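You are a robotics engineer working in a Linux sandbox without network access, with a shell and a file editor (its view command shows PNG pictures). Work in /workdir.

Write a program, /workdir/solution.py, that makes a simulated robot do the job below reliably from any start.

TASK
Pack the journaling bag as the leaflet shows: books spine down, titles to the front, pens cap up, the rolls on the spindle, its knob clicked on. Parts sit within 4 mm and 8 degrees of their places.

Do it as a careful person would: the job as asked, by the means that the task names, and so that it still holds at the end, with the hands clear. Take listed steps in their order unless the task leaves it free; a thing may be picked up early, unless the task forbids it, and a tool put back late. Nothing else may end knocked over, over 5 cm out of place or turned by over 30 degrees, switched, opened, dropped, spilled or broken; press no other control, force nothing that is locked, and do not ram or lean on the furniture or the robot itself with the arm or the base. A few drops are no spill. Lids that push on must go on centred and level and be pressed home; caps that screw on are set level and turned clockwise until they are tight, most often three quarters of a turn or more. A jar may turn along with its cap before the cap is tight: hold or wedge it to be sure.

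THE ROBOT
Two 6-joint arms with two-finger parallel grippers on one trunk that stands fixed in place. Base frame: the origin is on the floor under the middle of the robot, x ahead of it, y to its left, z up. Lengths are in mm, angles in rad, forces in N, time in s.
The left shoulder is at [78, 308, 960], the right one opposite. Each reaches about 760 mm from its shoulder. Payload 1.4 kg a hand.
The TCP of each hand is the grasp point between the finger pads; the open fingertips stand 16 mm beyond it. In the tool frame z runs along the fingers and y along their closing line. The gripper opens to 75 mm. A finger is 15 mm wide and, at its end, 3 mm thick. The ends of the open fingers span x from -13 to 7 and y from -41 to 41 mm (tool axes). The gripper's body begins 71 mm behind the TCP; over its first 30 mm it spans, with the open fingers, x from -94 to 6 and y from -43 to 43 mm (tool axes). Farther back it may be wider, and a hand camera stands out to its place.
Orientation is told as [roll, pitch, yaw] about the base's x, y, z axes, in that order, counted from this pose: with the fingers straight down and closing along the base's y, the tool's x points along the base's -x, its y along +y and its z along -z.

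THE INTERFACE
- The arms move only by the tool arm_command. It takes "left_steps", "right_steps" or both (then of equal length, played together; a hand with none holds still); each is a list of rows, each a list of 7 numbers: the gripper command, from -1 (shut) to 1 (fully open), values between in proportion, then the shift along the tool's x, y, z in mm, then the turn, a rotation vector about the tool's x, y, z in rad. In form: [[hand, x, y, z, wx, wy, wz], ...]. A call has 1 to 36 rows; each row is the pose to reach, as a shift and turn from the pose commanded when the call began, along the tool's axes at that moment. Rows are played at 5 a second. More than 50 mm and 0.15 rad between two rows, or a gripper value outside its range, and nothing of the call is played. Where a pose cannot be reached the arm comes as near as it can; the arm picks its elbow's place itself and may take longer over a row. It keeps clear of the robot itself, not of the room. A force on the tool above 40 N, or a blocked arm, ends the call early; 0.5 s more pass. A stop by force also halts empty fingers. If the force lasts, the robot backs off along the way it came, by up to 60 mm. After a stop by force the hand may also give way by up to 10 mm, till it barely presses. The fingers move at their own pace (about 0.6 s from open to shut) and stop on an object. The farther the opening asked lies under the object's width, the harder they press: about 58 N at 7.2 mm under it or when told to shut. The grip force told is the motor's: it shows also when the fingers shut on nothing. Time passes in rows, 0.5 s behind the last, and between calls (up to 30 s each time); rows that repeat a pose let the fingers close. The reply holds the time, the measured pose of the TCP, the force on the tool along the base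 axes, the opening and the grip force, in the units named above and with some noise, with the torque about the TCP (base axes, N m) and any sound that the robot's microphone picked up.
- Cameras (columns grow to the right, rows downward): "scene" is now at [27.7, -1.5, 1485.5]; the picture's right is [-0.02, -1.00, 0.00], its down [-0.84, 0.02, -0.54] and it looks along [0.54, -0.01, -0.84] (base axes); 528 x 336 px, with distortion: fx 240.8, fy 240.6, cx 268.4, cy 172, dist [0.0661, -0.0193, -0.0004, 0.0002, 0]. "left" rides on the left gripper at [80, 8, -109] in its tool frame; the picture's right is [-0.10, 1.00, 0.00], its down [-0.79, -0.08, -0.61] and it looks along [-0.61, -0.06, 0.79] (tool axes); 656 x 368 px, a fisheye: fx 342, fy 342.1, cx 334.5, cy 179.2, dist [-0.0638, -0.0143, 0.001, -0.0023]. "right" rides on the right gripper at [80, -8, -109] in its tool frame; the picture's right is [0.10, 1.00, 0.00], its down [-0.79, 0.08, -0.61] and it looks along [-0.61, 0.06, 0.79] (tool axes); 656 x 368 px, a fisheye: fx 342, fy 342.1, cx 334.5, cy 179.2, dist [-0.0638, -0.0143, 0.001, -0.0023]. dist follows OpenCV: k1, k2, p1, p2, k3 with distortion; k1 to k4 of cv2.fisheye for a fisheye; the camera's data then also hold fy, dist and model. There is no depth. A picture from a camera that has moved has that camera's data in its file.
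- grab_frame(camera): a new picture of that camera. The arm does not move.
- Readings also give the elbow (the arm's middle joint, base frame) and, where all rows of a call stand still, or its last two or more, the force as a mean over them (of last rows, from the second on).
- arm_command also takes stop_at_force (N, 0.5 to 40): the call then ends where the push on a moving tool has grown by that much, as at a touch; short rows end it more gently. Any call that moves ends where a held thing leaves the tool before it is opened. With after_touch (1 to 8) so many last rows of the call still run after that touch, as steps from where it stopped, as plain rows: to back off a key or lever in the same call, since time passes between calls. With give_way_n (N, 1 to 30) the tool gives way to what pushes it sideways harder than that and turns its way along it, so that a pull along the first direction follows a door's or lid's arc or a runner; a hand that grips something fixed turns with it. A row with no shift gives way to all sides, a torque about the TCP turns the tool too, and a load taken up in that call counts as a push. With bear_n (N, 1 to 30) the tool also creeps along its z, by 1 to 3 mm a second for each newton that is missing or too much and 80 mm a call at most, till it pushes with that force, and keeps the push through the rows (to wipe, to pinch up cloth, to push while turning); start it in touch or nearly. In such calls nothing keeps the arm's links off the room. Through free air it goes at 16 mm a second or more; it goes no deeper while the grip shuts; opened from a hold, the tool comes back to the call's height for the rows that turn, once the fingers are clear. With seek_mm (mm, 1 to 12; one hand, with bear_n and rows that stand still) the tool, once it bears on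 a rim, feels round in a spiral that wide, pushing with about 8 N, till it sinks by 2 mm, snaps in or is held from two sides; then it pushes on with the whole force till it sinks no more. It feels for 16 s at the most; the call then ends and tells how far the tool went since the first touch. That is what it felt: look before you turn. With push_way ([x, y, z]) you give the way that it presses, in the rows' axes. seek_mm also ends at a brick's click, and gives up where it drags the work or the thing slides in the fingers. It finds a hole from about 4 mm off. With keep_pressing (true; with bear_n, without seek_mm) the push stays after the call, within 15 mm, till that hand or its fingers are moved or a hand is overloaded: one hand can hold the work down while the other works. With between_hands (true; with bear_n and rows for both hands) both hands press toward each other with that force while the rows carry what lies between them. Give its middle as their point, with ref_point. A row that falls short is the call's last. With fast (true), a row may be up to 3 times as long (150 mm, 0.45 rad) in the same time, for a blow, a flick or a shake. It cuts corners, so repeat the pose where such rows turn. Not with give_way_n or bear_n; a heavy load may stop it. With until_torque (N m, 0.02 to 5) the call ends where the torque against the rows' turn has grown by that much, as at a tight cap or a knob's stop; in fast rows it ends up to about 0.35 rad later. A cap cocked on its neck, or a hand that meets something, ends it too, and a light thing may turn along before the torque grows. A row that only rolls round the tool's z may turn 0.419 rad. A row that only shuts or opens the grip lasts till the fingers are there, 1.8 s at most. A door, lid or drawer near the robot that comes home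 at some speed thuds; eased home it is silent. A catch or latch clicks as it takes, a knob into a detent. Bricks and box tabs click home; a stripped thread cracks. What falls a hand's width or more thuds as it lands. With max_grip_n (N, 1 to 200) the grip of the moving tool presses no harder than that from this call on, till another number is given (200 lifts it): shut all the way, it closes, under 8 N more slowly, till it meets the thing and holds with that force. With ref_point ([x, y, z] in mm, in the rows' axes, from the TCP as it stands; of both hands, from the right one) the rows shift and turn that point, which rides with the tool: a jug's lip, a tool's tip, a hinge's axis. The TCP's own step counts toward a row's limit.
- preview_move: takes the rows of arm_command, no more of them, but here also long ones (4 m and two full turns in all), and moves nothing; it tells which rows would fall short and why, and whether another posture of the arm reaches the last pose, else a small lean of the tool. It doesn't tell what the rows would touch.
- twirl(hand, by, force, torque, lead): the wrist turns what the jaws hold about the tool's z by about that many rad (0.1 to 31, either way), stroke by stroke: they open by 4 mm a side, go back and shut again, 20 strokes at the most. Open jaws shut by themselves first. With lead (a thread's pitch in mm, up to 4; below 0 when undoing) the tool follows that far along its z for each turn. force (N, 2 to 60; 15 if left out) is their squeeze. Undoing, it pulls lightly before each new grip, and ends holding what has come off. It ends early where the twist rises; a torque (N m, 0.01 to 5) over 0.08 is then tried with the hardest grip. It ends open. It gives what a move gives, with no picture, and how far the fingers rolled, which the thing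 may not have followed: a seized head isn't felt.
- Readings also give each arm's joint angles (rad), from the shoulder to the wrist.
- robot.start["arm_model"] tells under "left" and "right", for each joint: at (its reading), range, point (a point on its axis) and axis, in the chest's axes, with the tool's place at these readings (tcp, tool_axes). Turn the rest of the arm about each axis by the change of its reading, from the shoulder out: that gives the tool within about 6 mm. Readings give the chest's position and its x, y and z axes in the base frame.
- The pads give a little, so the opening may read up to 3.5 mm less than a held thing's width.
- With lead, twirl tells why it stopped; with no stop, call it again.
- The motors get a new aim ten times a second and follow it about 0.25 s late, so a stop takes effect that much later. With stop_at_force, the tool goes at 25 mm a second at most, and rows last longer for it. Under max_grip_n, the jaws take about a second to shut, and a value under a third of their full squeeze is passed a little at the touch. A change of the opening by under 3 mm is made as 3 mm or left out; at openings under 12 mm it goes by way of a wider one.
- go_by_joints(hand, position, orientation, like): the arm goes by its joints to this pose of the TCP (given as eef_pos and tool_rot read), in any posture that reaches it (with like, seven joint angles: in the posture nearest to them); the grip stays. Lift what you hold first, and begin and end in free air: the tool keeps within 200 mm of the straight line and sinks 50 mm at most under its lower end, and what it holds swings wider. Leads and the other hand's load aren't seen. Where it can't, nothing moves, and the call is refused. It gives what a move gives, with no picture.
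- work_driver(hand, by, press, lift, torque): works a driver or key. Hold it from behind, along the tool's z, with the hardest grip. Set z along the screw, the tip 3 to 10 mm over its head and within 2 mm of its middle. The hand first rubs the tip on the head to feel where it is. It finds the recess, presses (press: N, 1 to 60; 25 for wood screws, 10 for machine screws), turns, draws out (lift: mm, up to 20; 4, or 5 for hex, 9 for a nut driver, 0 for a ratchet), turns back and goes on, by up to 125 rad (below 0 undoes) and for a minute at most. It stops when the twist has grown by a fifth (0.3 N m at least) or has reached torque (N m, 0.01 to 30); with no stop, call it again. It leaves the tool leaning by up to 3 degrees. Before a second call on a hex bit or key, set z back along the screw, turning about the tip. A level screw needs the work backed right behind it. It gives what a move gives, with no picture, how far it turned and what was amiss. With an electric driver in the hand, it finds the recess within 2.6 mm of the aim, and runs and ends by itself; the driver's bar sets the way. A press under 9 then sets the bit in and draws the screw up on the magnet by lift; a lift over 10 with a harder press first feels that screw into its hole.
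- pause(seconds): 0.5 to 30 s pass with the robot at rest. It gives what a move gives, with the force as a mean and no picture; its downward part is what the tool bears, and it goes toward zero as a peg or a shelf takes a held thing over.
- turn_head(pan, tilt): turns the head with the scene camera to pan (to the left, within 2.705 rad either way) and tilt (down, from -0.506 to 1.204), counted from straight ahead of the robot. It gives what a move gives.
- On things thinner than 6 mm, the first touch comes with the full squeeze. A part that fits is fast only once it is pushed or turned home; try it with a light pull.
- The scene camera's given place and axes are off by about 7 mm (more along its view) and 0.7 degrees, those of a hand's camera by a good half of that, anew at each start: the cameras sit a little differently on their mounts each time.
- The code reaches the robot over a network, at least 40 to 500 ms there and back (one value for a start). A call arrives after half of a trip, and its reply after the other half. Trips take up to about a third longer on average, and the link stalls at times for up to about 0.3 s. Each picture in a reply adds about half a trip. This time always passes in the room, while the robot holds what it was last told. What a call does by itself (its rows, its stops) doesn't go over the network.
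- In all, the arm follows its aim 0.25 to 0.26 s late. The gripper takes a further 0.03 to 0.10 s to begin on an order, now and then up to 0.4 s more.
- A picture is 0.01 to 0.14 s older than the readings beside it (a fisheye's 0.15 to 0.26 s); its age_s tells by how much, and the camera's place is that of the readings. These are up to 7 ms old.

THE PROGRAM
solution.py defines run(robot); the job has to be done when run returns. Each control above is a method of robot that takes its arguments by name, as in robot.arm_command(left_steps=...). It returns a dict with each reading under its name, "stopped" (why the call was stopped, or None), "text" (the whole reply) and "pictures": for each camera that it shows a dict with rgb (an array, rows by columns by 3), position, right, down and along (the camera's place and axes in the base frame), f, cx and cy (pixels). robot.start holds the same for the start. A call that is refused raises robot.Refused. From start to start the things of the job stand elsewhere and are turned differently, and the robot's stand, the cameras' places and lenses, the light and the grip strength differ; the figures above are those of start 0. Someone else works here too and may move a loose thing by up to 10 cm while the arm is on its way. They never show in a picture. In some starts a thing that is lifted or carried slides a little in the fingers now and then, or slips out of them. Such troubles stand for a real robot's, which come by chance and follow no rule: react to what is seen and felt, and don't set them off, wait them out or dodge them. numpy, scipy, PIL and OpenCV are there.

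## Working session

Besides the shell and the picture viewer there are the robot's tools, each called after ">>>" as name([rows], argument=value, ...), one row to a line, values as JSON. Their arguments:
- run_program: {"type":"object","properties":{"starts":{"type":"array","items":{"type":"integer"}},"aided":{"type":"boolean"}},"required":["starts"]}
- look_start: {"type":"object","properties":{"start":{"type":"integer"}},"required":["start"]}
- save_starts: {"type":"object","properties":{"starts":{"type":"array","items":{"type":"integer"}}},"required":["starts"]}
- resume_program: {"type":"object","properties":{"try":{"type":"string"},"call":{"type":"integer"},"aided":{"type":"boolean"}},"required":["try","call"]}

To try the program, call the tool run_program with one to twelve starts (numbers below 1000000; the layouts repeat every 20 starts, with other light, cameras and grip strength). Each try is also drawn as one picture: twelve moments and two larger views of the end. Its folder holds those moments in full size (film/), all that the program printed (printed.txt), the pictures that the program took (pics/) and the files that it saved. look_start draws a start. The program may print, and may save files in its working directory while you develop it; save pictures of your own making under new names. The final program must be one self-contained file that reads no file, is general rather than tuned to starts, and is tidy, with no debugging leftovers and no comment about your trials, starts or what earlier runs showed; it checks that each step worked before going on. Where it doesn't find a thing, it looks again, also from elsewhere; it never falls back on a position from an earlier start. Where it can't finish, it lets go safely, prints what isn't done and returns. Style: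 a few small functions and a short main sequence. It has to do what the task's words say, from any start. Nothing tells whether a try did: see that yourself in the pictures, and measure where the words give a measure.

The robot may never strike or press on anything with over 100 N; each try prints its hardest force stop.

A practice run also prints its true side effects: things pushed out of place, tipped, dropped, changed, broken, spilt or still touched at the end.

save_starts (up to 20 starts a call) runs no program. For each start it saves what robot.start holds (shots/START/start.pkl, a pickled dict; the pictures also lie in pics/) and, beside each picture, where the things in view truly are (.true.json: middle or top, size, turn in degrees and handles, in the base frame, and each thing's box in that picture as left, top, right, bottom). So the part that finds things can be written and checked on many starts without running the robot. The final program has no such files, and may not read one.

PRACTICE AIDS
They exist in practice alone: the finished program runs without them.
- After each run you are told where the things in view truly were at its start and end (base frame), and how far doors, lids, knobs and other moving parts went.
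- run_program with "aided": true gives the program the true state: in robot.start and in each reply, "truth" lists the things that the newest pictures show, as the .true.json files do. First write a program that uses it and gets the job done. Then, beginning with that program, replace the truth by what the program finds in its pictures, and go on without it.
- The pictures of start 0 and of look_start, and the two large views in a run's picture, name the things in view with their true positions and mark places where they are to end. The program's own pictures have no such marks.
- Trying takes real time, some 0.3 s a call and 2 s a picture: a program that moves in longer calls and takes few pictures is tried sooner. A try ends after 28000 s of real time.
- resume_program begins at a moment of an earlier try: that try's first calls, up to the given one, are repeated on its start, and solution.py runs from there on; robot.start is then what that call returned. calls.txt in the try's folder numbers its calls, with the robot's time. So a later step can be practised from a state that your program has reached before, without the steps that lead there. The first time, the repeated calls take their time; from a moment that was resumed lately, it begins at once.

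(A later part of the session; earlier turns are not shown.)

```bash
cd /workdir; cat src/p6_arms.py src/p7_paths.py
```

```text
# ---------------------------------------------------------------- driving an arm

JOINT_RANGE = np.array([[-2.5, -1.45, 0.45, -1.41, 0.1, -1.98], [2.9, 2.0, 2.9, 1.41, 3.04, 1.98]])
FRICTION = np.array([4, 15, 9, 7, 6, 6]) / 1000     # how far each joint trails its command
SAG = np.array([10, 20, 15, 30, 30, 15]) / 1000      # the most that it hangs back beyond that
STIFFNESS = np.array([80, 80, 80, 10, 10, 10])       # N m per rad
STRETCH = np.array([0, -0.5, 1, -0.5, 0, 0])         # with a straight elbow, the joints move the tool least this way
CAMERA_SPREAD = np.array([2, 2, 4, 0.005, 0.005, 0.005])
WIDE_OPEN = 75.0
PAD = 8.0           # the middle of the finger pads lies this far beyond the TCP


class Mishap(Exception):
    """A step did not go as it should; `thing` is the one whose place is in doubt since."""

    def __init__(self, message, thing=None):
        super().__init__(message)
        self.thing = thing


class Missed(Mishap):
    """A thing is not where it was thought to be."""

    def __init__(self, thing):
        super().__init__(f'the {thing.name} is not where it was', thing)


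def way_along(poses):
    """The way gone along a row of poses; a turn counts as at the end of a long lever."""
    steps = step_of(inverse(poses[:-1]) @ poses[1:])
    return np.r_[0, np.cumsum(np.maximum(np.linalg.norm(steps[:, :3], axis=1), 330 * np.linalg.norm(steps[:, 3:], axis=1)))]


class Arm(ArmModel):
    """An arm with its gripper and camera. The joint angles last commanded, `aim`, lead those
    that are meant by the `trail` of friction and by the `sag` that is left."""

    def __init__(self, robot, belief, name):
        super().__init__(belief, 1 if name == 'right' else -1)
        self.robot, self.name, self.parked, self.mate = robot, name, False, None
        self.held, self.gripped, self.slipped = None, 0.0, False
        self.note(robot.start)
        self.mount = inverse(forward(self.side, self.joints)) @ given_pose(robot.start['pictures'][name])
        self.camera = Node(belief, self.mount, CAMERA_SPREAD, self)
        self.asked = WIDE_OPEN
        self.sync()

    @property
    def shape(self):
        return gripper_shape(self.side, round(self.opening, 1))

    @property
    def meant(self):
        return self.aim - self.trail - self.sag

    @property
    def range(self):
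        """The joints' range as they read it; the wrist's stop lies where it truly is."""
        return JOINT_RANGE - np.eye(6)[3] * max(self.errors[3], -0.04)

    @property
    def has_dropped(self):
        return self.slipped and not self.held.snapped

    def leeway(self, joints):
        return np.minimum(joints - self.range[0], self.range[1] - joints).min(-1)

    def sync(self):
        """Set the robot's command, which rows count from, to where the arm is."""
        self.aim, self.trail, self.sag, self.astray = self.joints, np.zeros(6), np.zeros(6), True
        position, orientation, like = [self.reply[f'{self.name}_{key}'] for key in ('eef_pos', 'tool_rot', 'joint angles')]
        with contextlib.suppress(self.robot.Refused):
            self.note(self.robot.go_by_joints(hand=self.name, position=position, orientation=orientation, like=like))
            self.astray, self.trail = False, self.aim - self.joints

    def forget(self):
        self.absorb(self.USUAL - self.errors)
        self.belief.fade(self.slots, self.SPREAD)
        self.camera.put(self.mount, CAMERA_SPREAD, self)

    def unload(self):
        self.held.shape = self.held.free_shape
        self.held, self.slipped = None, False
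        self.trail, self.sag = self.aim - self.joints, np.zeros(6)

    def note(self, reply):
        reading = shift(*reply[self.name + '_eef_pos'])
        reading[:3, :3] = Rotation.from_euler('xyz', reply[self.name + '_tool_rot']).as_matrix()
        self.read(reading @ DOWN)
        self.reply, self.opening = reply, reply[self.name + '_gripper_width']
        self.force = np.array(reply[self.name + '_force'])
        if self.held:
            self.slipped |= self.opening < 0.6 * self.gripped or 'left the tool' in (reply['stopped'] or '')
            self.held.snapped |= self.held.name == 'knob' and any(sound in str(reply.get('heard')) for sound in ('snap', 'click'))

    def play(self, path, **options):
        """Command joint angles row by row, with more rows where a step is too long. Tells whether all were played."""
        path = np.vstack([self.aim, path])
        while len(long := np.flatnonzero(np.diff(way_along(forward(self.side, path))) > 48)):
            path = np.insert(path, long + 1, (path[long] + path[long + 1]) / 2, axis=0)
        for rows in np.array_split(path[1:], (len(path) + 34) // 36):
            steps = step_of(inverse(forward(self.side, self.aim)) @ forward(self.side, rows))
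            steps = np.c_[np.full(len(rows), self.asked / WIDE_OPEN * 2 - 1), steps]
            try:
                self.note(self.robot.arm_command(**{self.name + '_steps': steps.tolist()}, **options))
            except self.robot.Refused as refusal:
                raise Mishap(f'a move was refused ({refusal})') from refusal
            self.aim, stopped, fell_short = rows[-1], self.reply['stopped'], 'out of reach' in self.reply['text']
            if stopped or fell_short or self.astray:
                self.sync()
            if stopped:         # this resets the other arm's command, too
                self.mate.note(self.reply)
                self.mate.sync()
            if stopped or fell_short:
                return False
        return True

    def paced(self, path, pace):
        """Rows along a path of joint angles, `pace` apart, that start and end gently."""
        path = np.vstack([self.meant, path])
        way = way_along(forward(self.side, path)) + 1e-6 * np.arange(len(path))
        count = int(way[-1] / pace) + 3
        speed = np.minimum(np.minimum(np.arange(count), np.arange(count)[::-1]) + 1, 3)
        return np.stack([np.interp(np.cumsum(speed) / speed.sum() * way[-1], way, joint) for joint in path.T], 1)

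    def follow(self, path, pace=32.0, touching=False, drive=0.0):
        """Go along a path of joint angles, with each joint led by as much as it trails, the way it moves or
        is driven. Unless the tool is to touch something, it has to get there, and what it falls short by is learnt."""
        rows, leads = self.paced(np.clip(path, *self.range), pace), []
        for move in np.diff(np.vstack([self.meant, rows]), axis=0):
            self.trail = np.clip(self.trail + 3 * move + drive, -FRICTION, FRICTION)
            leads.append(self.trail + self.sag)
        rows = rows + leads
        played = self.play(np.vstack([rows, rows[-1]]))
        if self.has_dropped:
            raise Mishap(f'the {self.held.name} has slipped out')
        if not played and not (self.held and self.held.snapped):
            raise Mishap(f'the {self.name} arm was stopped')
        if not touching:
            if np.linalg.norm((forward(self.side, self.meant) - forward(self.side, self.joints))[:3, 3]) > (32 if self.held else 22):
                raise Mishap(f'the {self.name} arm is held up')
            idle = STRETCH * np.exp(-(2 * self.joints[2] - 0.5) ** 2) / (STRETCH @ STRETCH)
            lag = self.aim - self.joints - idle * ((self.meant - self.joints) @ STRETCH)
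            self.trail = np.where(np.abs(self.trail) < FRICTION, np.clip(lag - self.sag, -FRICTION, FRICTION), self.trail)
            self.sag = np.clip(self.sag + 0.75 * (lag - self.trail - self.sag), -SAG, SAG)
            self.trail = lag - self.sag

    def give(self, joints, point, forces):
        """How far the command has to lead the joints for a point of the tool to push with some forces."""
        spots = apply(forward(self.side, joints[:, None] + 1e-3 * np.eye(7, 6, -1)), [point])[..., 0, :]
        return dot(spots[:, 1:] - spots[:, :1], forces[:, None]) / STIFFNESS

    def set_grip(self, opening, **options):
        self.asked = float(np.clip(opening, 0, WIDE_OPEN))
        self.play(np.tile(self.aim, (3, 1)), **options)

    def photo(self):
        picture = self.robot.grab_frame(camera=self.name)['pictures'][self.name]
        self.read(given_pose(picture) @ inverse(self.mount))
        return picture


# ---------------------------------------------------------------- keeping clear of things

MARGIN = 22.0       # the room kept round the hand on its way
LEANS = np.linspace(0, 1, 30) ** 2


@dataclass
class Block:
    """A box to keep clear of: its frame, its low and high corner, and the radius of its upright edges."""
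    pose: np.ndarray
    low: tuple
    high: tuple
    rounding: float = 0.0

    def room(self, balls):
        middle, half = apply(self.pose, [np.add(self.low, self.high) / 2])[0], np.subtract(self.high, self.low) / 2
        extent = np.abs(self.pose[:3, :3]) @ half + 40
        near = np.flatnonzero(balls[:, 2] - balls[:, 3] < middle[2] + extent[2])
        for axis in (1, 0):
            near = near[np.abs(balls[near, axis] - middle[axis]) - balls[near, 3] < extent[axis]]
        x, y, z = (np.abs((balls[near, :3] - middle) @ self.pose[:3, :3]) - half + (self.rounding, self.rounding, 0)).T
        return near, beyond(beyond(x, y) - self.rounding, z) - balls[near, 3]


TABLE = Block(np.eye(4), (160, -2000, 0), (2000, 2000, TABLE_Z))
TRUNK = [Block(np.eye(4), (-200, -450, 0), (178, 450, 882)), Block(np.eye(4), (-70, -50, 0), (30, 50, 1600), 50),
         *[Block(shift(60, y), (-55, -55, 0), (55, 55, 1000), 55) for y in (-300, 300)]]


def blocks_of(thing):
    """Blocks that hold a thing; the bag's are its deck, walls and spindle."""
    if thing.name == 'leaflet':
        return [Block(thing.pose @ pose, (0, 0, 0), size) for pose, size, _ in LEAFLET]
    bodies = thing.shape.solids[1:-1] if thing.name == 'bag' else [thing.shape]
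    return [Block(thing.pose, body.low * (1, 1, 0), body.high, (body.high - body.low)[:2].min() / 2 * body.round) for body in bodies]


class Clutter:
    """Whatever else stands on the table: the space that no view has shown to be empty."""
    LOW, HIGH, CELL = np.array([240, -800, TABLE_Z + 10]), np.array([900, 800, TABLE_Z + 240]), 10
    TALLEST = 17        # in cells

    def __init__(self):
        self.points = np.stack(np.meshgrid(*map(np.arange, self.LOW, self.HIGH, [self.CELL] * 3), indexing='ij'), -1)
        self.seen, self.empty = np.zeros((2, *self.points.shape[:3]), np.int16)
        self.vacant = np.zeros(self.points.shape[:2], bool)
        self.update([])

    def carve(self, view):
        """Count as empty what lies before a known thing or the bare table; clutter is paler or less red than that."""
        points = apply(inverse(view.pose), self.points.reshape(len(self.points), -1, 3))
        pixels, tones = view.project(points), layers_of(view)[2]
        depth = view.depth_at(pixels)
        seen = (depth + 15 > np.linalg.norm(points, axis=-1)) & view.shows(pixels)
        table = lookup(tones, pixels)[:, ::self.seen.shape[2]][(seen & (depth == FAR))[:, ::self.seen.shape[2]]]
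        if len(table) < 300:
            return
        paler, redder, yellower = np.moveaxis(tones - np.median(table, 0), -1, 0)
        bare = cv2.erode(np.uint8((redder + yellower > -0.3 + 0.6 * np.maximum(paler - 0.3, 0)) & (redder < 0.7)), np.ones((5, 5)))
        self.seen += seen.reshape(self.seen.shape)
        self.empty += (seen & ((depth < FAR) | (lookup(bare, pixels) > 0))).reshape(self.seen.shape)

    def update(self, blocks):
        """Work out how far it is to the clutter from everywhere; the blocks of known things are no part of it."""
        ground = np.pad(self.points[:, :, :1], ((0, 0), (0, 0), (0, 0), (0, 1)))
        self.vacant |= clearance(ground, blocks) < 22
        solid = (self.empty < 2) & (3 * self.empty <= self.seen)
        heights = np.cumprod(ndimage.uniform_filter(solid.astype(np.float32), 3) > 0.4, -1).sum(-1) * ~self.vacant
        heights = ndimage.grey_opening(ndimage.grey_closing(np.minimum(heights, self.TALLEST), 3), 3)
        free = np.arange(solid.shape[2]) >= heights[..., None]
        self.distances = ndimage.distance_transform_edt(free) * self.CELL - self.CELL / 2 if not free.all() else FAR * free

    def room(self, balls):
        inside = np.clip(balls[:, :3], self.LOW, self.HIGH)
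        distance = ndimage.map_coordinates(self.distances, (inside - self.LOW).T / self.CELL, order=1, mode='nearest')
        return slice(None), distance + np.linalg.norm(balls[:, :3] - inside, axis=1) - balls[:, 3]


def clearance(balls, obstacles):
    """The least room between sets of balls (x, y, z, radius) and obstacles; more than 40 mm counts as 40."""
    flat = balls.reshape(-1, 4).astype(np.float32)
    room = np.full(len(flat), 40.0)
    for obstacle in obstacles:
        near, left = obstacle.room(flat)
        room[near] = np.minimum(room[near], left)
    return room.reshape(balls.shape[:-1]).min(-1, initial=40.0)


def beyond(a, b):
    """The distance from a corner, given those from its two faces."""
    return np.hypot(np.maximum(a, 0), np.maximum(b, 0)) + np.minimum(np.maximum(a, b), 0)


@functools.cache
def hand_balls(side, opening):
    """Balls that fill the fingers, the palm, the wrist and the camera, in the tool's axes."""
    balls = []
    for z in (14.5, 10, 4, -2, -9, -17, -26, -37, -50):
        far, inner, outer = [np.interp(-z, [-cut[0] for cut in FINGER], [cut[k] for cut in FINGER]) for k in (1, 2, 3)]
        radius = (outer - inner) / 2
        balls += [(x, way * (opening / 2 + inner + radius), z, radius) for way in (-1, 1)
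                  for x in np.linspace(far + radius, 6 - radius, int((6 - far) / (2 * radius + 3)) + 2)]
    balls += [(x, y, -83, 20) for x in (-76, -44, -12) for y in (-30, 0, 30)]
    balls += [(x, y, -75, 6) for x in (-90, -60, -28, 2) for y in (-39, -15, 15, 39) if abs(y) > 20 or abs(x + 44) > 20]
    balls += [(-44, 0, -125, 40), (-44, 0, -170, 45), (80, -8 * side, -115, 26), (40, 0, -130, 20)]
    return np.array(balls)


def carried(poses, balls):
    return np.concatenate([apply(poses, balls[:, :3]), np.broadcast_to(balls[:, 3:], poses.shape[:-2] + (len(balls), 1))], -1)


def arm_balls(arm, joints, opening, load=None):
    """Balls that fill the forearm, the hand and what it holds, for each set of joint angles."""
    _, elbow, wrist, _ = link_frames(arm.side, joints)
    hand = hand_balls(arm.side, round(opening))
    if load is not None:
        skin = load.shape.skin[::len(load.shape.skin) // 150 + 1]
        hand = np.vstack([hand, np.c_[apply(load.local, skin), np.zeros(len(skin))]])
    return np.concatenate([carried(arm.true_pose(joints), hand), carried(wrist, np.array([(0, 0, 0, 50), (0, 0, -50, 50)])),
                           carried(elbow, np.array([(x, 0, 60, 50) for x in (120, 180)]))], -2)


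def reach_for(arm, poses, pivot, leans):
    """Joint angles for tool poses, and how far each had to lean. Where the reach runs out, the tool
    leans outward about a pivot that rides with it, by the first of the leans that will do."""
    pivots = np.einsum('...ij,...j', poses[..., :3, :3], pivot) + poses[..., :3, 3]
    outward = shift(*pivots.T) @ spin(2, np.arctan2(*(pivots - arm_base(arm.side)[:3, 3]).T[1::-1]))
    joints, leant = np.full((len(poses), 6), 9.0), np.zeros(len(poses))
    for lean in leans:
        short = np.flatnonzero(arm.leeway(joints) < 0)
        if len(short):
            tried = arm.joints_for(outward[short] @ spin(1, -lean) @ inverse(outward[short]) @ poses[short])
            better = arm.leeway(tried) > arm.leeway(joints[short]) - 1e-9
            joints[short[better]], leant[short[better]] = tried[better], lean
    return joints, leant


def column(arm, pose, heights):
    """Joint angles for the tool at some heights above a pose; it leans about the foot of what it holds."""
    pivot = (0, 0, PAD) if arm.held is None else arm.held.local[:3, 3]
    joints, _ = reach_for(arm, shift(z=np.array(heights, float)) @ pose, pivot, LEANS)
    return np.clip(joints, *arm.range)


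def route(arm, goal, obstacles):
    """A path of joint angles up as far as needed, across, and down toward a tool pose for as long
    as there is room all round."""
    heights = np.arange(0, 300, 10.0)
    ends = [column(arm, pose, heights) for pose in (arm.true_pose(arm.meant), goal)]
    rooms = [clearance(arm_balls(arm, end, arm.asked, arm.held), obstacles) for end in ends]
    free = [np.flatnonzero(room >= min(MARGIN, room.max())) for room in rooms]
    best = -np.inf, None
    for up, down in sorted(itertools.product(*[np.r_[levels[::3], levels[-1]] for levels in free]), key=sum):
        across = np.linspace(ends[0][up], ends[1][down], int(np.abs(ends[0][up] - ends[1][down]).max() / 0.04) + 2)
        room = clearance(arm_balls(arm, across, arm.asked, arm.held), obstacles).min()
        if room > best[0]:
            best = room, np.vstack([ends[0][:up], across, ends[1][free[1][0]:down][::-1]])
        if room >= MARGIN:
            break
    return best[1]


def vantage(arm, target, close, obstacles, used=()):
    """A tool pose whose camera sees a target clear of the fingers, from above or, for a close
    look, at a slant; if possible from elsewhere than in the views used."""
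    distance, best_slant = (230, 0.5) if close else (320, 0.0)
    slant, way, roll, stretch = grid(np.radians([0, 12, 24, 36, 48, 60]), np.radians(np.arange(0, 360, 30)),
                                     np.radians(np.arange(0, 360, 24)), [1, 1.2, 1.45]).T
    sights = shift(*target) @ spin(2, way) @ spin(1, slant) @ spin(2, roll) @ DOWN @ shift(z=-distance * stretch)
    poses = sights @ spin(1, 0.3) @ shift(*-arm.mount[:3, 3])
    joints = arm.joints_for(poses)
    able = np.flatnonzero(arm.leeway(joints) > 0.03)
    if not len(able):
        return None
    eyes, joints = sights[able, :3, 3], joints[able]
    lines = np.pad(np.linspace(target, eyes, 30, axis=1)[:, 3:], ((0, 0), (0, 0), (0, 1)))
    costs = 4 * (1 - np.cos(slant[able] - best_slant)) + 0.1 * joints[:, 5] ** 2 + 3 * (stretch[able] - 1)
    costs += np.maximum(MARGIN + 5 - clearance(arm_balls(arm, joints, WIDE_OPEN), obstacles), 0)
    costs += 2.5 * (clearance(lines, obstacles[2:]) < 3) + RANDOM.uniform(0, 0.3, len(costs))
    for view in used:
        costs += 2 * np.exp(-np.square(eyes - view.pose[:3, 3]).sum(1) / 110 ** 2)
    return poses[able[costs.argmin()]] if costs.min() < 12 else None


# ---------------------------------------------------------------- choosing how to hold a part

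@dataclass
class Grips:
    """Ways to hold a part: the tool's poses in the part's axes, the widths gripped, and how awkward each is."""
    poses: np.ndarray
    widths: np.ndarray
    costs: np.ndarray


@functools.cache
def grips_for(shape):
    poses, widths, costs = [], [], []
    height, skin = shape.high[2], shape.skin[::len(shape.skin) // 600 + 1]
    depths = [depth for depth in (9, 14, 22, 35, 50) if depth < height - 25] or [4]
    for turn, depth in itertools.product(spin(2, np.arange(1 if shape.round else 4) * np.pi / 2), depths):
        (length, width, _), (_, upper, _) = [np.ptp(apply(inverse(turn), shape.edges[shape.edges[:, 0, 2] > height - depth - below, 0]), axis=0)
                                             for below in (9, 0)]
        for aside, tilt in itertools.product(np.unique(np.linspace(-1, 1, 5) * (length > 60) * (length / 2 - 14)),
                                             np.radians(np.arange(-90, 91, 7.5)) if width < min(45, upper + 2) else ()):
            pose = turn @ shift(aside, 0, height - depth) @ spin(1, tilt) @ DOWN @ shift(z=-PAD)
            x, _, z = apply(inverse(pose), skin).T
            if ((z < -55) & (x > -102) & (x < 14)).any() or (np.hypot(x - 80, z + 115) < 34).any():
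                continue
            foot = apply(inverse(pose), [(0, 0, 0)])[0]
            unseen = length < 60 and (80 - foot[0]) / (109 + foot[2]) < 0.17
            poses.append(pose), widths.append(width)
            costs.append(1.5 * tilt ** 2 + (aside / 55) ** 2 + 0.4 * (depth < 14) + (height - depth) / 100 + 1.5 * unseen + 0.5 * (width > 1.2 * length))
    return Grips(np.array(poses), np.array(widths), np.array(costs))


def rate_holds(arm, grips, poses, obstacles, depth, slack, gaps=None):
    """For each grip: what it costs to hold a part at the best of some poses, `depth` down in a hole,
    with the fingers `slack` wider; that pose; and the gap by which the hand has to stay above it.
    With gaps the part is set down, without it is picked up."""
    table, clutter, *others = obstacles
    tools = (poses[None] @ grips.poses[:, None]).reshape(-1, 4, 4)
    feet, widths = np.repeat(inverse(grips.poses)[:, :3, 3], len(poses), 0), np.repeat(grips.widths.round(), len(poses))
    leans = np.array([0, 0.025, 0.05, 0.075]) * (3 if gaps is None and depth == 0 else 1)
    pivots, gaps = (np.array([0, 0, PAD]), [0]) if gaps is None else (feet, gaps)
    above, _ = reach_for(arm, shift(z=depth + 10.0) @ tools, feet, [0, leans[-1] + 0.04])
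    costs = np.full((len(tools), len(gaps)), np.inf)
    for k, gap in enumerate(gaps):
        joints, lean = reach_for(arm, shift(z=gap) @ tools, pivots, leans)
        for width in np.unique(widths):
            able = (arm.leeway(joints) >= 0) & (arm.leeway(above) >= 0) & (widths == width)
            if able.any():
                balls = arm_balls(arm, joints[able], width + slack)
                over = clearance(balls, [table])
                room = np.minimum(clearance(balls, others), np.where(over > 0, 40, over))
                costs[able, k] = (np.exp((4 - room) / 3) + 30 * (room < 0) + gap / 12 + 2.5 * lean[able] / leans[-1]
                                  + np.exp(-arm.leeway(joints[able]) / 0.08)
                                  + np.minimum(np.exp((12 - clearance(balls, [clutter])) / 6), 15))
    costs = costs.reshape(len(grips.poses), -1)
    return costs.min(1), poses[costs.argmin(1) // len(gaps)], np.array(gaps)[costs.argmin(1) % len(gaps)]
```

```bash
cd /workdir; cat src/p8_room.py src/p4_belief.py
```

```text
# ---------------------------------------------------------------- finding and following the things

CARRIERS = ('bag', 'rack', 'block')
WORK_AREA = (180, 780, -650, 650)
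GLANCES = ((0, 1.0), (-0.5, 0.9), (0.5, 0.9), (0, 1.15))        # the head's pan and tilt
HEAD_SPREAD = np.array([5, 5, 7, 0.01, 0.01, 0.01])
SURE = 0.3          # an outline counts as found when this share of it shows


def best_first(scored):
    return sorted(scored, key=lambda entry: -entry[0])


def leading(guesses, count, apart):
    """The best few of some scored poses, each some way apart from the better ones."""
    poses = []
    for _, pose in best_first(guesses):
        if len(poses) < count and all(np.linalg.norm(pose[:2, 3] - other[:2, 3]) >= apart for other in poses):
            poses.append(pose)
    return poses


class Room:
    """The robot and what it knows of the things before it."""

    def __init__(self, robot):
        self.robot, self.belief, self.clutter = robot, Belief(), Clutter()
        self.arms = [Arm(robot, self.belief, name) for name in ('left', 'right')]
        self.arms[1].mate, self.arms[0].mate = self.arms
        self.neck = Node(self.belief, np.eye(4), np.zeros(6))
        self.head = Node(self.belief, np.eye(4), HEAD_SPREAD, self.neck)
        shapes = {'bag': bag_shape(), 'rack': rack_shape(), 'block': block_shape(), 'leaflet': leaflet_shape()} | part_shapes()
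        self.things = {name: Thing(self.belief, name, shape) for name, shape in shapes.items()}
        self.carriers = [self.things[name] for name in CARRIERS]
        self.large = [self.things['leaflet'], *self.carriers]
        self.just_found = []
        for name, home in homes().items():
            self.stand(self.things[name], self.things[home.carrier], home.pose)

    def forget(self):
        """Give up all that has been learnt from the pictures."""
        self.clutter = Clutter()
        self.head.put(np.eye(4), HEAD_SPREAD, self.neck)
        for arm in self.arms:
            arm.forget()
        for thing in self.large:
            self.lose(thing)

    def stand(self, part, carrier, local):
        """Take a part to stand on the table, or on the bottom of its hole, where it can lean but little."""
        if carrier is None:
            part.put(local, sigmas(4, 0.3, 0.002, 0 if part.shape.round else 0.08))
        else:
            tips = np.minimum(0.025, 0.3 / part.shape.high[1::-1])
            part.put(local, [0.7, 0.7, 0.3, *tips, 0 if part.shape.round else 0.01], carrier)

    def known(self, without=None):
        return [thing for thing in self.things.values() if thing is not without and thing.found
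                and (thing.carrier not in self.carriers or thing.carrier.found)]

    def hands(self):
        return [(arm.shape, arm.pose) for arm in self.arms]

    def scene(self, without=None):
        return [(thing.shape, thing.pose) for thing in self.known(without)]

    def blocks(self, without=None):
        return [block for thing in self.known(without) if thing.carrier not in self.arms for block in blocks_of(thing)]

    def obstacles(self, without=None):
        """All there is to keep clear of; a thing that is lost gets a wide berth."""
        known, berth = self.known(), (100, 100, 0)
        lost = [Block(thing.pose, thing.shape.low - berth, thing.shape.high + berth) for thing in self.things.values() if thing not in known]
        return [TABLE, self.clutter, *TRUNK, *self.blocks(without), *lost]

    # Moving about

    def go(self, arm, goal):
        """Bring a tool to a pose, or as near above it as there is room, with the other arm out of the way."""
        for other in self.arms:
            if other is not arm:
                self.park(other)
        arm.parked = False
        arm.follow(route(arm, goal, self.obstacles()))

    def park(self, arm):
        if not arm.parked:
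            arm.follow(route(arm, shift(190, -510 * arm.side, 1050) @ spin(2, -arm.side) @ DOWN, self.obstacles()))
            arm.parked = True

    # Following what has been found

    def fit(self, view, camera, thing, extra=np.zeros(6)):
        view.pose, view.hands = camera.pose, self.hands()
        spread = self.belief.spread_of(thing.slope_from(camera)) + covariance(extra)
        return fit_outline(view, thing.shape, thing.pose, spread, self.scene(thing), strict=thing in self.carriers)

    def doubt(self, thing):
        """How far a thing may have been nudged, or have slid in the fingers."""
        if thing.carrier in self.arms:
            along = np.r_[thing.local[:3, 2] * (6, 0, 6), 0, 0, 0]
            return adjoint(inverse(shift(z=-PAD) @ thing.local)) @ np.c_[np.diag([1.5, 0.2, 1.5, 0.003, 0.1, 0.003]), along]
        if thing.carrier is None:
            return sigmas(5, 0, 0, 0 if thing.shape.round else 10 / thing.shape.radius ** 1.1)
        return sigmas(1, 4, 0.03, 0)

    def track(self, view, camera, thing):
        """Bring a thing's pose up to date from a view, and note there whether it is shown or missed."""
        fit, held = self.fit(view, camera, thing), thing.carrier in self.arms
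        if fit.length < 60:
            return
        if held or fit.quality < SURE + 0.17:
            other = self.fit(view, camera, thing, self.doubt(thing))
            needed = max(SURE + 0.05, (1.15 if held else 1.25) * fit.quality, fit.quality + 0.08)
            if other.quality > needed and other.length > min(2 * thing.shape.radius + 60, 300):
                thing.loosen(self.doubt(thing))
                fit = other
        as_expected = np.abs(fit.step * (1, 1, 1, 100, 100, 100)).max() < 3
        if fit.quality > SURE and not as_expected:
            self.belief.fuse(thing.slope_from(camera), fit.info, fit.pull, final=False)
            fit = self.fit(view, camera, thing)
        leniency = 0.5 if thing in self.just_found else 0.8 if thing.name in (*CARRIERS, 'knob') else 1
        if fit.quality > SURE * (leniency if as_expected else 1):
            self.belief.fuse(thing.slope_from(camera), fit.info, fit.pull)
            view.shown.append(thing)
        elif fit.length > 3 * thing.shape.radius:
            view.missed.append(thing)

    def look(self, arm, *parts):
        """Take a picture with a hand's camera and follow in it the carriers, some parts and the loose things."""
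        view = View(arm.photo(), arm.camera.pose, self.hands())
        known = self.known()
        for thing in dict.fromkeys([*self.carriers, *parts, *[thing for thing in known if thing.carrier is None]]):
            if thing in known:
                self.track(view, arm.camera, thing)
        return view

    def look_at(self, target, used=(), *parts, close=False):
        """Look at a point with the nearer of the hands that can, or with the empty one."""
        for arm in sorted(self.arms, key=lambda arm: np.linalg.norm(arm_base(arm.side)[:3, 3] - target) + 150 * arm.parked + 500 * bool(arm.held)):
            pose = vantage(arm, target, close, self.obstacles(), used)
            if pose is not None:
                self.go(arm, pose)
                return self.chart(self.look(arm, *parts))
        raise Mishap('there is no way to look there')

    def glance(self, pan, tilt):
        """Take a picture with the head's camera, with both arms out of the way."""
        for arm in self.arms:
            self.park(arm)
        self.robot.turn_head(pan=pan, tilt=tilt)
        picture = self.robot.grab_frame(camera='scene')['pictures']['scene']
        self.neck.put(given_pose(picture), HEAD_SPREAD / 4)
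        return View(picture, self.head.pose, self.hands())

    def chart(self, view):
        view.screen(self.scene())
        self.clutter.carve(view)
        self.clutter.update(self.blocks())
        return view

    # Finding things

    def find_large(self, things):
        """Find those of some large things that are missing, as the head sees them with what they hold. Returns the views."""
        views = []
        for glance in GLANCES:
            missing = [thing for thing in things if not thing.found]
            if missing:
                views.append(self.glance(*glance))
                for thing in missing:
                    self.find_with_load(views[-1], thing)
                self.chart(views[-1])
        return views

    def find_with_load(self, view, carrier):
        parts = [part for part in self.things.values() if part.found and part.carrier is carrier]
        shape = Shape(*carrier.shape.solids, *[solid.moved(part.local) for part in parts for solid in part.shape.solids])
        view.screen(self.scene())
        headings, needed = (np.arange(-138, -41, 12), 0.5) if carrier.name == 'leaflet' else (np.arange(0, 360, 12), SURE)
        guesses = search(view, shape, WORK_AREA, spin(2, np.radians(headings)), 220, FAR)
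        spread = covariance(sigmas(12, 7, 0.012, 0.1))
        fit, pose = max([(fit_outline(view, shape, pose, spread, self.scene()), pose) for pose in leading(guesses, 12, 0)],
                        key=lambda entry: entry[0].quality)
        if fit.quality > needed:
            pose = pose @ pose_of(fit.step)
            carrier.put(on_table(*pose[:2, 3], heading(pose)), sigmas(15, 0.3, 0.002, 0.05))
            self.track(view, self.head, carrier)

    def calibrate(self, arm):
        """Learn the errors of an arm and its camera from views of its fingers and of the carriers."""
        views = []
        for name in ('bag', 'bag', 'rack' if arm.side < 0 else 'block', 'bag'):
            pose = vantage(arm, self.things[name].pose[:3, 3] + (0, 0, 50), False, self.obstacles(), views)
            if pose is None:
                continue
            self.go(arm, pose)
            if not views:
                slope = -adjoint(arm.camera.local) @ arm.camera.slope_from(arm)
                fit = fit_outline(View(arm.photo(), arm.camera.pose, []), arm.shape, arm.pose, self.belief.spread_of(slope), [])
                if fit.quality > SURE:
                    self.belief.fuse(slope, fit.info, fit.pull)
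            views.append(self.chart(self.look(arm)))
        return views

    def sweep(self, spots, views, most):
        """Look over some spots of the table, each time where they have been seen least well. Adds to the views."""
        spots = spots[clearance(np.pad(spots, ((0, 0), (0, 1)))[:, None], self.blocks()) > 14]
        nearness = np.exp(-np.square(spots[:, None] - spots).sum(-1) / 70 ** 2)
        need = 1 - sum((view.sharpness(spots) for view in views), np.zeros(len(spots)))
        for _ in range(most if len(spots) else 0):
            urge = nearness @ np.maximum(need, 0) / nearness.sum(1).max()
            if urge.max() < 0.12:
                break
            views.append(self.look_at(spots[urge.argmax()], views[-3:]))
            need -= views[-1].sharpness(spots) + 0.5 * nearness[urge.argmax()]

    def surroundings(self, centres, reach, level=0.0):
        spots = grid(np.arange(*WORK_AREA[:2], 25.0), np.arange(*WORK_AREA[2:], 25.0), [TABLE_Z + level + 16])
        offsets = (spots[:, None, :2] - np.array(centres)[:, :2]) / reach
        return spots[(np.linalg.norm(offsets, axis=-1) < 1).any(1)]

    def survey(self):
        """Find the carriers and get to know both arms while looking over the table. Returns the hands' views."""
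        self.forget()
        before, views = self.find_large(self.large)[0], []
        if not all(carrier.found for carrier in self.carriers):
            raise Mishap('the bag, the rack or the block is not to be seen')
        spots = self.surroundings([carrier.pose[:3, 3] for carrier in self.carriers], (190, 290))
        for arm in self.arms:
            own = self.calibrate(arm)[1:]
            self.sweep(spots[(spots[:, 1] - self.carriers[0].pose[1, 3]) * arm.side < 0], own, 7)
            views += own
        after = self.glance(*GLANCES[0])
        for carrier in self.carriers:
            if sameness(before, after, apply(carrier.pose, carrier.shape.skin[::20])) < 0.9:
                raise Missed(carrier)
        return views

    def judge(self, part, views, pose):
        """Appraise a part near a pose. The knob is as brown as the table, so the run of its edges counts as well."""
        if part.name != 'knob':
            return appraise(views, part.shape, pose, self.scene())
        traced, pose = retrace(views, lit_knob_shape(), pose)
        return (traced + appraise(views, lit_knob_shape(), pose, self.scene())[0]) / 2, pose

    def is_free(self, part, pose):
        """Whether a part could stand at a pose: on something, and not within anything."""
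        below, middle = np.pad(apply(pose, [(0, 0, -8), part.shape.centre]), ((0, 0), (0, 1)))[:, None]
        return clearance(below, [TABLE, *self.blocks()]) < 0 and clearance(middle, self.blocks()) > 2

    def find_parts(self, parts, views, level=0.0):
        """Find parts that stand at a level above the table in some views: the large ones first, and of those alike the plainest."""
        guesses = {part: [] for part in parts}
        for view, part in itertools.product(views, parts):
            stances = shift(z=level) @ spin(2, np.arange(0, 2 * np.pi / places()[part.name].turns - 0.01, np.pi / 4))
            shape, cell, pattern = (lit_knob_shape(), 70, Trace) if part.name == 'knob' else (part.shape, 100, Patch)
            guesses[part] += search(view, shape, WORK_AREA, stances, cell, 520, pattern)
        for radius in sorted({part.shape.radius for part in parts}, reverse=True):
            ranked = []
            for part in [part for part in parts if part.shape.radius == radius]:
                free = leading([guess for guess in guesses[part] if self.is_free(part, guess[1])], 12, 20)
                ranked += best_first([(*self.judge(part, views, pose), part) for pose in free])[:3]
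            for score, pose, part in best_first(ranked):
                if not part.found and self.is_free(part, pose):
                    self.settle(part, score, pose, level)

    def settle(self, part, score, pose, level):
        """Take a part to stand where it has a good score; a middling one calls for closer looks."""
        views = []
        while 0.24 < score < 0.45 and len(views) < 2:
            views.append(self.look_at(apply(pose, [part.shape.centre])[0], views, close=True))
            seen, pose = self.judge(part, views[-1:], pose)
            score = (score + seen) / 2
        if score > 0.35:
            self.stand(part, None, shift(z=level) @ on_table(*pose[:2, 3], heading(pose)))
            self.clutter.update(self.blocks())

    def lose(self, thing):
        """Give up a thing's place; a part that has left the hand is first looked for where it stood."""
        if thing.carrier in self.arms:
            thing.carrier, thing.local = thing.rest
        thing.found = False

    def stands_at(self, part, carrier, local):
        """Tells whether a closer look shows a part at a place in a carrier, or on the table."""
        before, views = (part.carrier, part.local), []
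        for _ in range(3):
            self.stand(part, carrier, local)
            views.append(self.look_at(apply(part.pose, [part.shape.centre * (1, 1, 1.6)])[0], views, part, close=True))
            if part in views[-1].shown and carrier not in views[-1].missed:
                return True
        (part.carrier, part.local), part.found = before, False
        if sum(carrier in view.missed for view in views) > sum(carrier in view.shown for view in views):
            raise Missed(carrier)
        return False

    def find_again(self, part):
        """Find those of the carriers and a part that are missing."""
        self.just_found = []
        missing = [thing for thing in (*self.carriers, part) if not thing.found]
        for thing in missing:
            (self.find_part if thing is part else self.find_carrier)(thing)
        self.just_found = missing

    def find_carrier(self, carrier):
        """Find a carrier with the head. If a hand doesn't see it there too, the arms are not known as well as was thought."""
        self.find_large([carrier])
        if not carrier.found or carrier not in self.look_at(carrier.pose[:3, 3] + (0, 0, 50)).shown:
            for arm in self.arms if carrier.found else ():
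                self.belief.loosen(arm.slots, 0.2 * arm.SPREAD)
            raise Mishap(f'the {carrier.name} is not to be seen', carrier)

    def find_part(self, part):
        """Look for a part: first where it was last, then ever farther round."""
        if part.ever_found and self.stands_at(part, part.carrier, part.local):
            return
        place, last, views = places()[part.name], [part.pose[:3, 3]], []
        searches = [(last, 130, 0, 4), ([carrier.pose[:3, 3] for carrier in self.carriers], (230, 330), 0, 16)]
        if part.carrier is None and last[0][2] > TABLE_Z + RACK_Z / 2:
            searches.insert(0, (last, 110, RACK_Z, 3))
        for centres, reach, level, most in searches:
            self.sweep(self.surroundings(centres, reach, level), views, most)
            self.find_parts([part], views, level)
            if part.found or part.rest and self.stands_at(part, self.things[place.carrier], place.pose):
                return
        raise Mishap(f'the {part.name} is not to be seen')


# ---------------------------------------------------------------- what is known, and how well

def sigmas(along, up, tip, turn):
    """Standard deviations of a pose: sideways, upward, tipping and turning."""
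    return np.array([along, along, up, tip, tip, turn], float)


def covariance(spread):
    """A spread is a row of standard deviations, or a matrix whose columns are such steps."""
    root = np.diag(spread) if np.ndim(spread) == 1 else spread
    return root @ root.T


class Belief:
    """A Kalman filter over the errors of all nodes: arms, cameras and things."""

    def __init__(self):
        self.cov, self.nodes = np.zeros((0, 0)), []

    def enrol(self, node, spread):
        count = len(self.cov)
        self.cov = np.pad(self.cov, (0, len(spread)))
        self.nodes.append(node)
        slots = np.arange(count, count + len(spread))
        self.fade(slots, spread)
        return slots

    def fade(self, slots, spread, keep=0.0):
        """Keep only a share of what is known of some numbers."""
        self.cov[slots] *= keep
        self.cov[:, slots] *= keep
        self.loosen(slots, np.sqrt(1 - keep ** 2) * np.asarray(spread))

    def loosen(self, slots, spread):
        self.cov[np.ix_(slots, slots)] += covariance(spread)

    def spread_of(self, slope):
        return slope @ self.cov @ slope.T

    def fuse(self, slope, info, pull, final=True):
        """Take in a measurement of `slope @ errors`, given as information matrix and vector.
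        One that isn't final only moves the estimates."""
        link = self.cov @ slope.T
        gain = link @ inverse(np.eye(len(info)) + info @ slope @ link)
        if final:
            self.cov -= gain @ info @ link.T
            self.cov = (self.cov + self.cov.T) / 2
        for node in self.nodes:
            node.absorb(gain[node.slots] @ pull)


class Node:
    """A frame with an uncertain pose on its carrier, or in the room where it has none."""

    def __init__(self, belief, local, spread, carrier=None):
        self.belief, self.local, self.carrier = belief, local, carrier
        self.slots = belief.enrol(self, spread)

    @property
    def pose(self):
        return self.local if self.carrier is None else self.carrier.pose @ self.local

    def slope(self):
        """How the pose, in its own axes, depends on the belief's errors."""
        slope = np.zeros((6, len(self.belief.cov)))
        slope[:, self.slots] = np.eye(6)
        return slope if self.carrier is None else slope + adjoint(inverse(self.local)) @ self.carrier.slope()

    def slope_from(self, other):
        return self.slope() - adjoint(inverse(self.pose) @ other.pose) @ other.slope()

    def absorb(self, step):
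        self.local = self.local @ pose_of(step)

    def put(self, local, spread, carrier=None):
        self.local, self.carrier = local, carrier
        self.belief.fade(self.slots, spread)

    def loosen(self, spread):
        self.belief.loosen(self.slots, spread)


class Thing(Node):
    """A node with a shape; its origin lies at its foot, with x along its length and y to its back."""

    def __init__(self, belief, name, shape):
        super().__init__(belief, np.eye(4), np.zeros(6))
        self.name, self.found, self.ever_found, self.snapped = name, False, False, False
        self.shape = self.free_shape = shape
        self.rest = None        # its carrier and its pose there when it was picked up

    def put(self, local, spread, carrier=None):
        super().put(local, spread, carrier)
        self.found = self.ever_found = True


class ArmModel:
    """Where a tool truly is for its joint readings. The unknowns are joint offsets, the base's
    place, sag under gravity, play in the first joint and a small rest that changes along the way."""
    WANDER = np.array([0.5, 0.5, 0.5, 0.003, 0.003, 0.003])
    SPREAD = np.r_[[0.035] * 6, 4, 4, 4, 0.02, 0.02, 0.01, [0.015] * 4, 0.002, WANDER]
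    USUAL = np.r_[[0] * 16, -0.0027, [0] * 6]

    def __init__(self, belief, side):
        self.belief, self.side = belief, side
        self.errors, self.slots = self.USUAL.copy(), belief.enrol(self, self.SPREAD)
        self.joints, self.swing, self.pose = None, 0.0, None

    def true_pose(self, joints, errors=None):
        errors = self.errors if errors is None else errors
        shoulder, elbow, wrist, tool = link_frames(self.side, joints)
        hand = apply(tool, [(-44, 0, -100)])[..., 0, :]
        outward = spin(2, self.side * joints[..., 0])[..., :3, :2]
        out = [np.einsum('...i,...ij->...j', p - arm_base(self.side)[:3, 3], outward)
               for p in (elbow[..., :3, 3], wrist[..., :3, 3], hand)]
        levers = np.stack([out[0][..., 0] + out[2][..., 0], out[2][..., 0] - out[0][..., 0],
                           out[2][..., 0] - out[1][..., 0], out[2][..., 1]], -1) / (700, 400, 200, 200)
        bent = joints + errors[..., :6]
        bent[..., 1:5] += levers * errors[..., 12:16]
        bent[..., 0] += self.swing * errors[..., 16]
        base = arm_base(self.side)
        return base @ pose_of(errors[..., 6:12]) @ inverse(base) @ forward(self.side, bent) @ pose_of(errors[..., 17:])

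    def joints_for(self, pose):
        """The joint readings at which the tool truly has this pose."""
        aim = pose
        for _ in range(4):
            joints = backward(self.side, aim)
            aim = forward(self.side, joints) @ inverse(self.true_pose(joints)) @ pose
        return backward(self.side, aim)

    def read(self, reading):
        joints = backward(self.side, reading)
        if self.joints is not None:
            way = np.linalg.norm(step_of(inverse(forward(self.side, self.joints)) @ reading) * (1, 1, 1, 200, 200, 200))
            keep = np.exp(-max(way - 0.3, 0) / 150)
            self.errors[17:] *= keep
            self.belief.fade(self.slots[17:], self.WANDER, keep)
            self.swing = np.clip(self.swing + (joints[0] - self.joints[0]) / 0.0027, -1, 1)
        self.joints, self.pose = joints, self.true_pose(joints)

    def slope(self):
        nudges = np.diag(self.SPREAD * 1e-3)
        slope = np.zeros((6, len(self.belief.cov)))
        slope[:, self.slots] = step_of(inverse(self.pose) @ self.true_pose(self.joints, self.errors + nudges)).T / nudges.diagonal()
        return slope

    def absorb(self, step):
        self.errors += step
        self.pose = self.true_pose(self.joints)
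```

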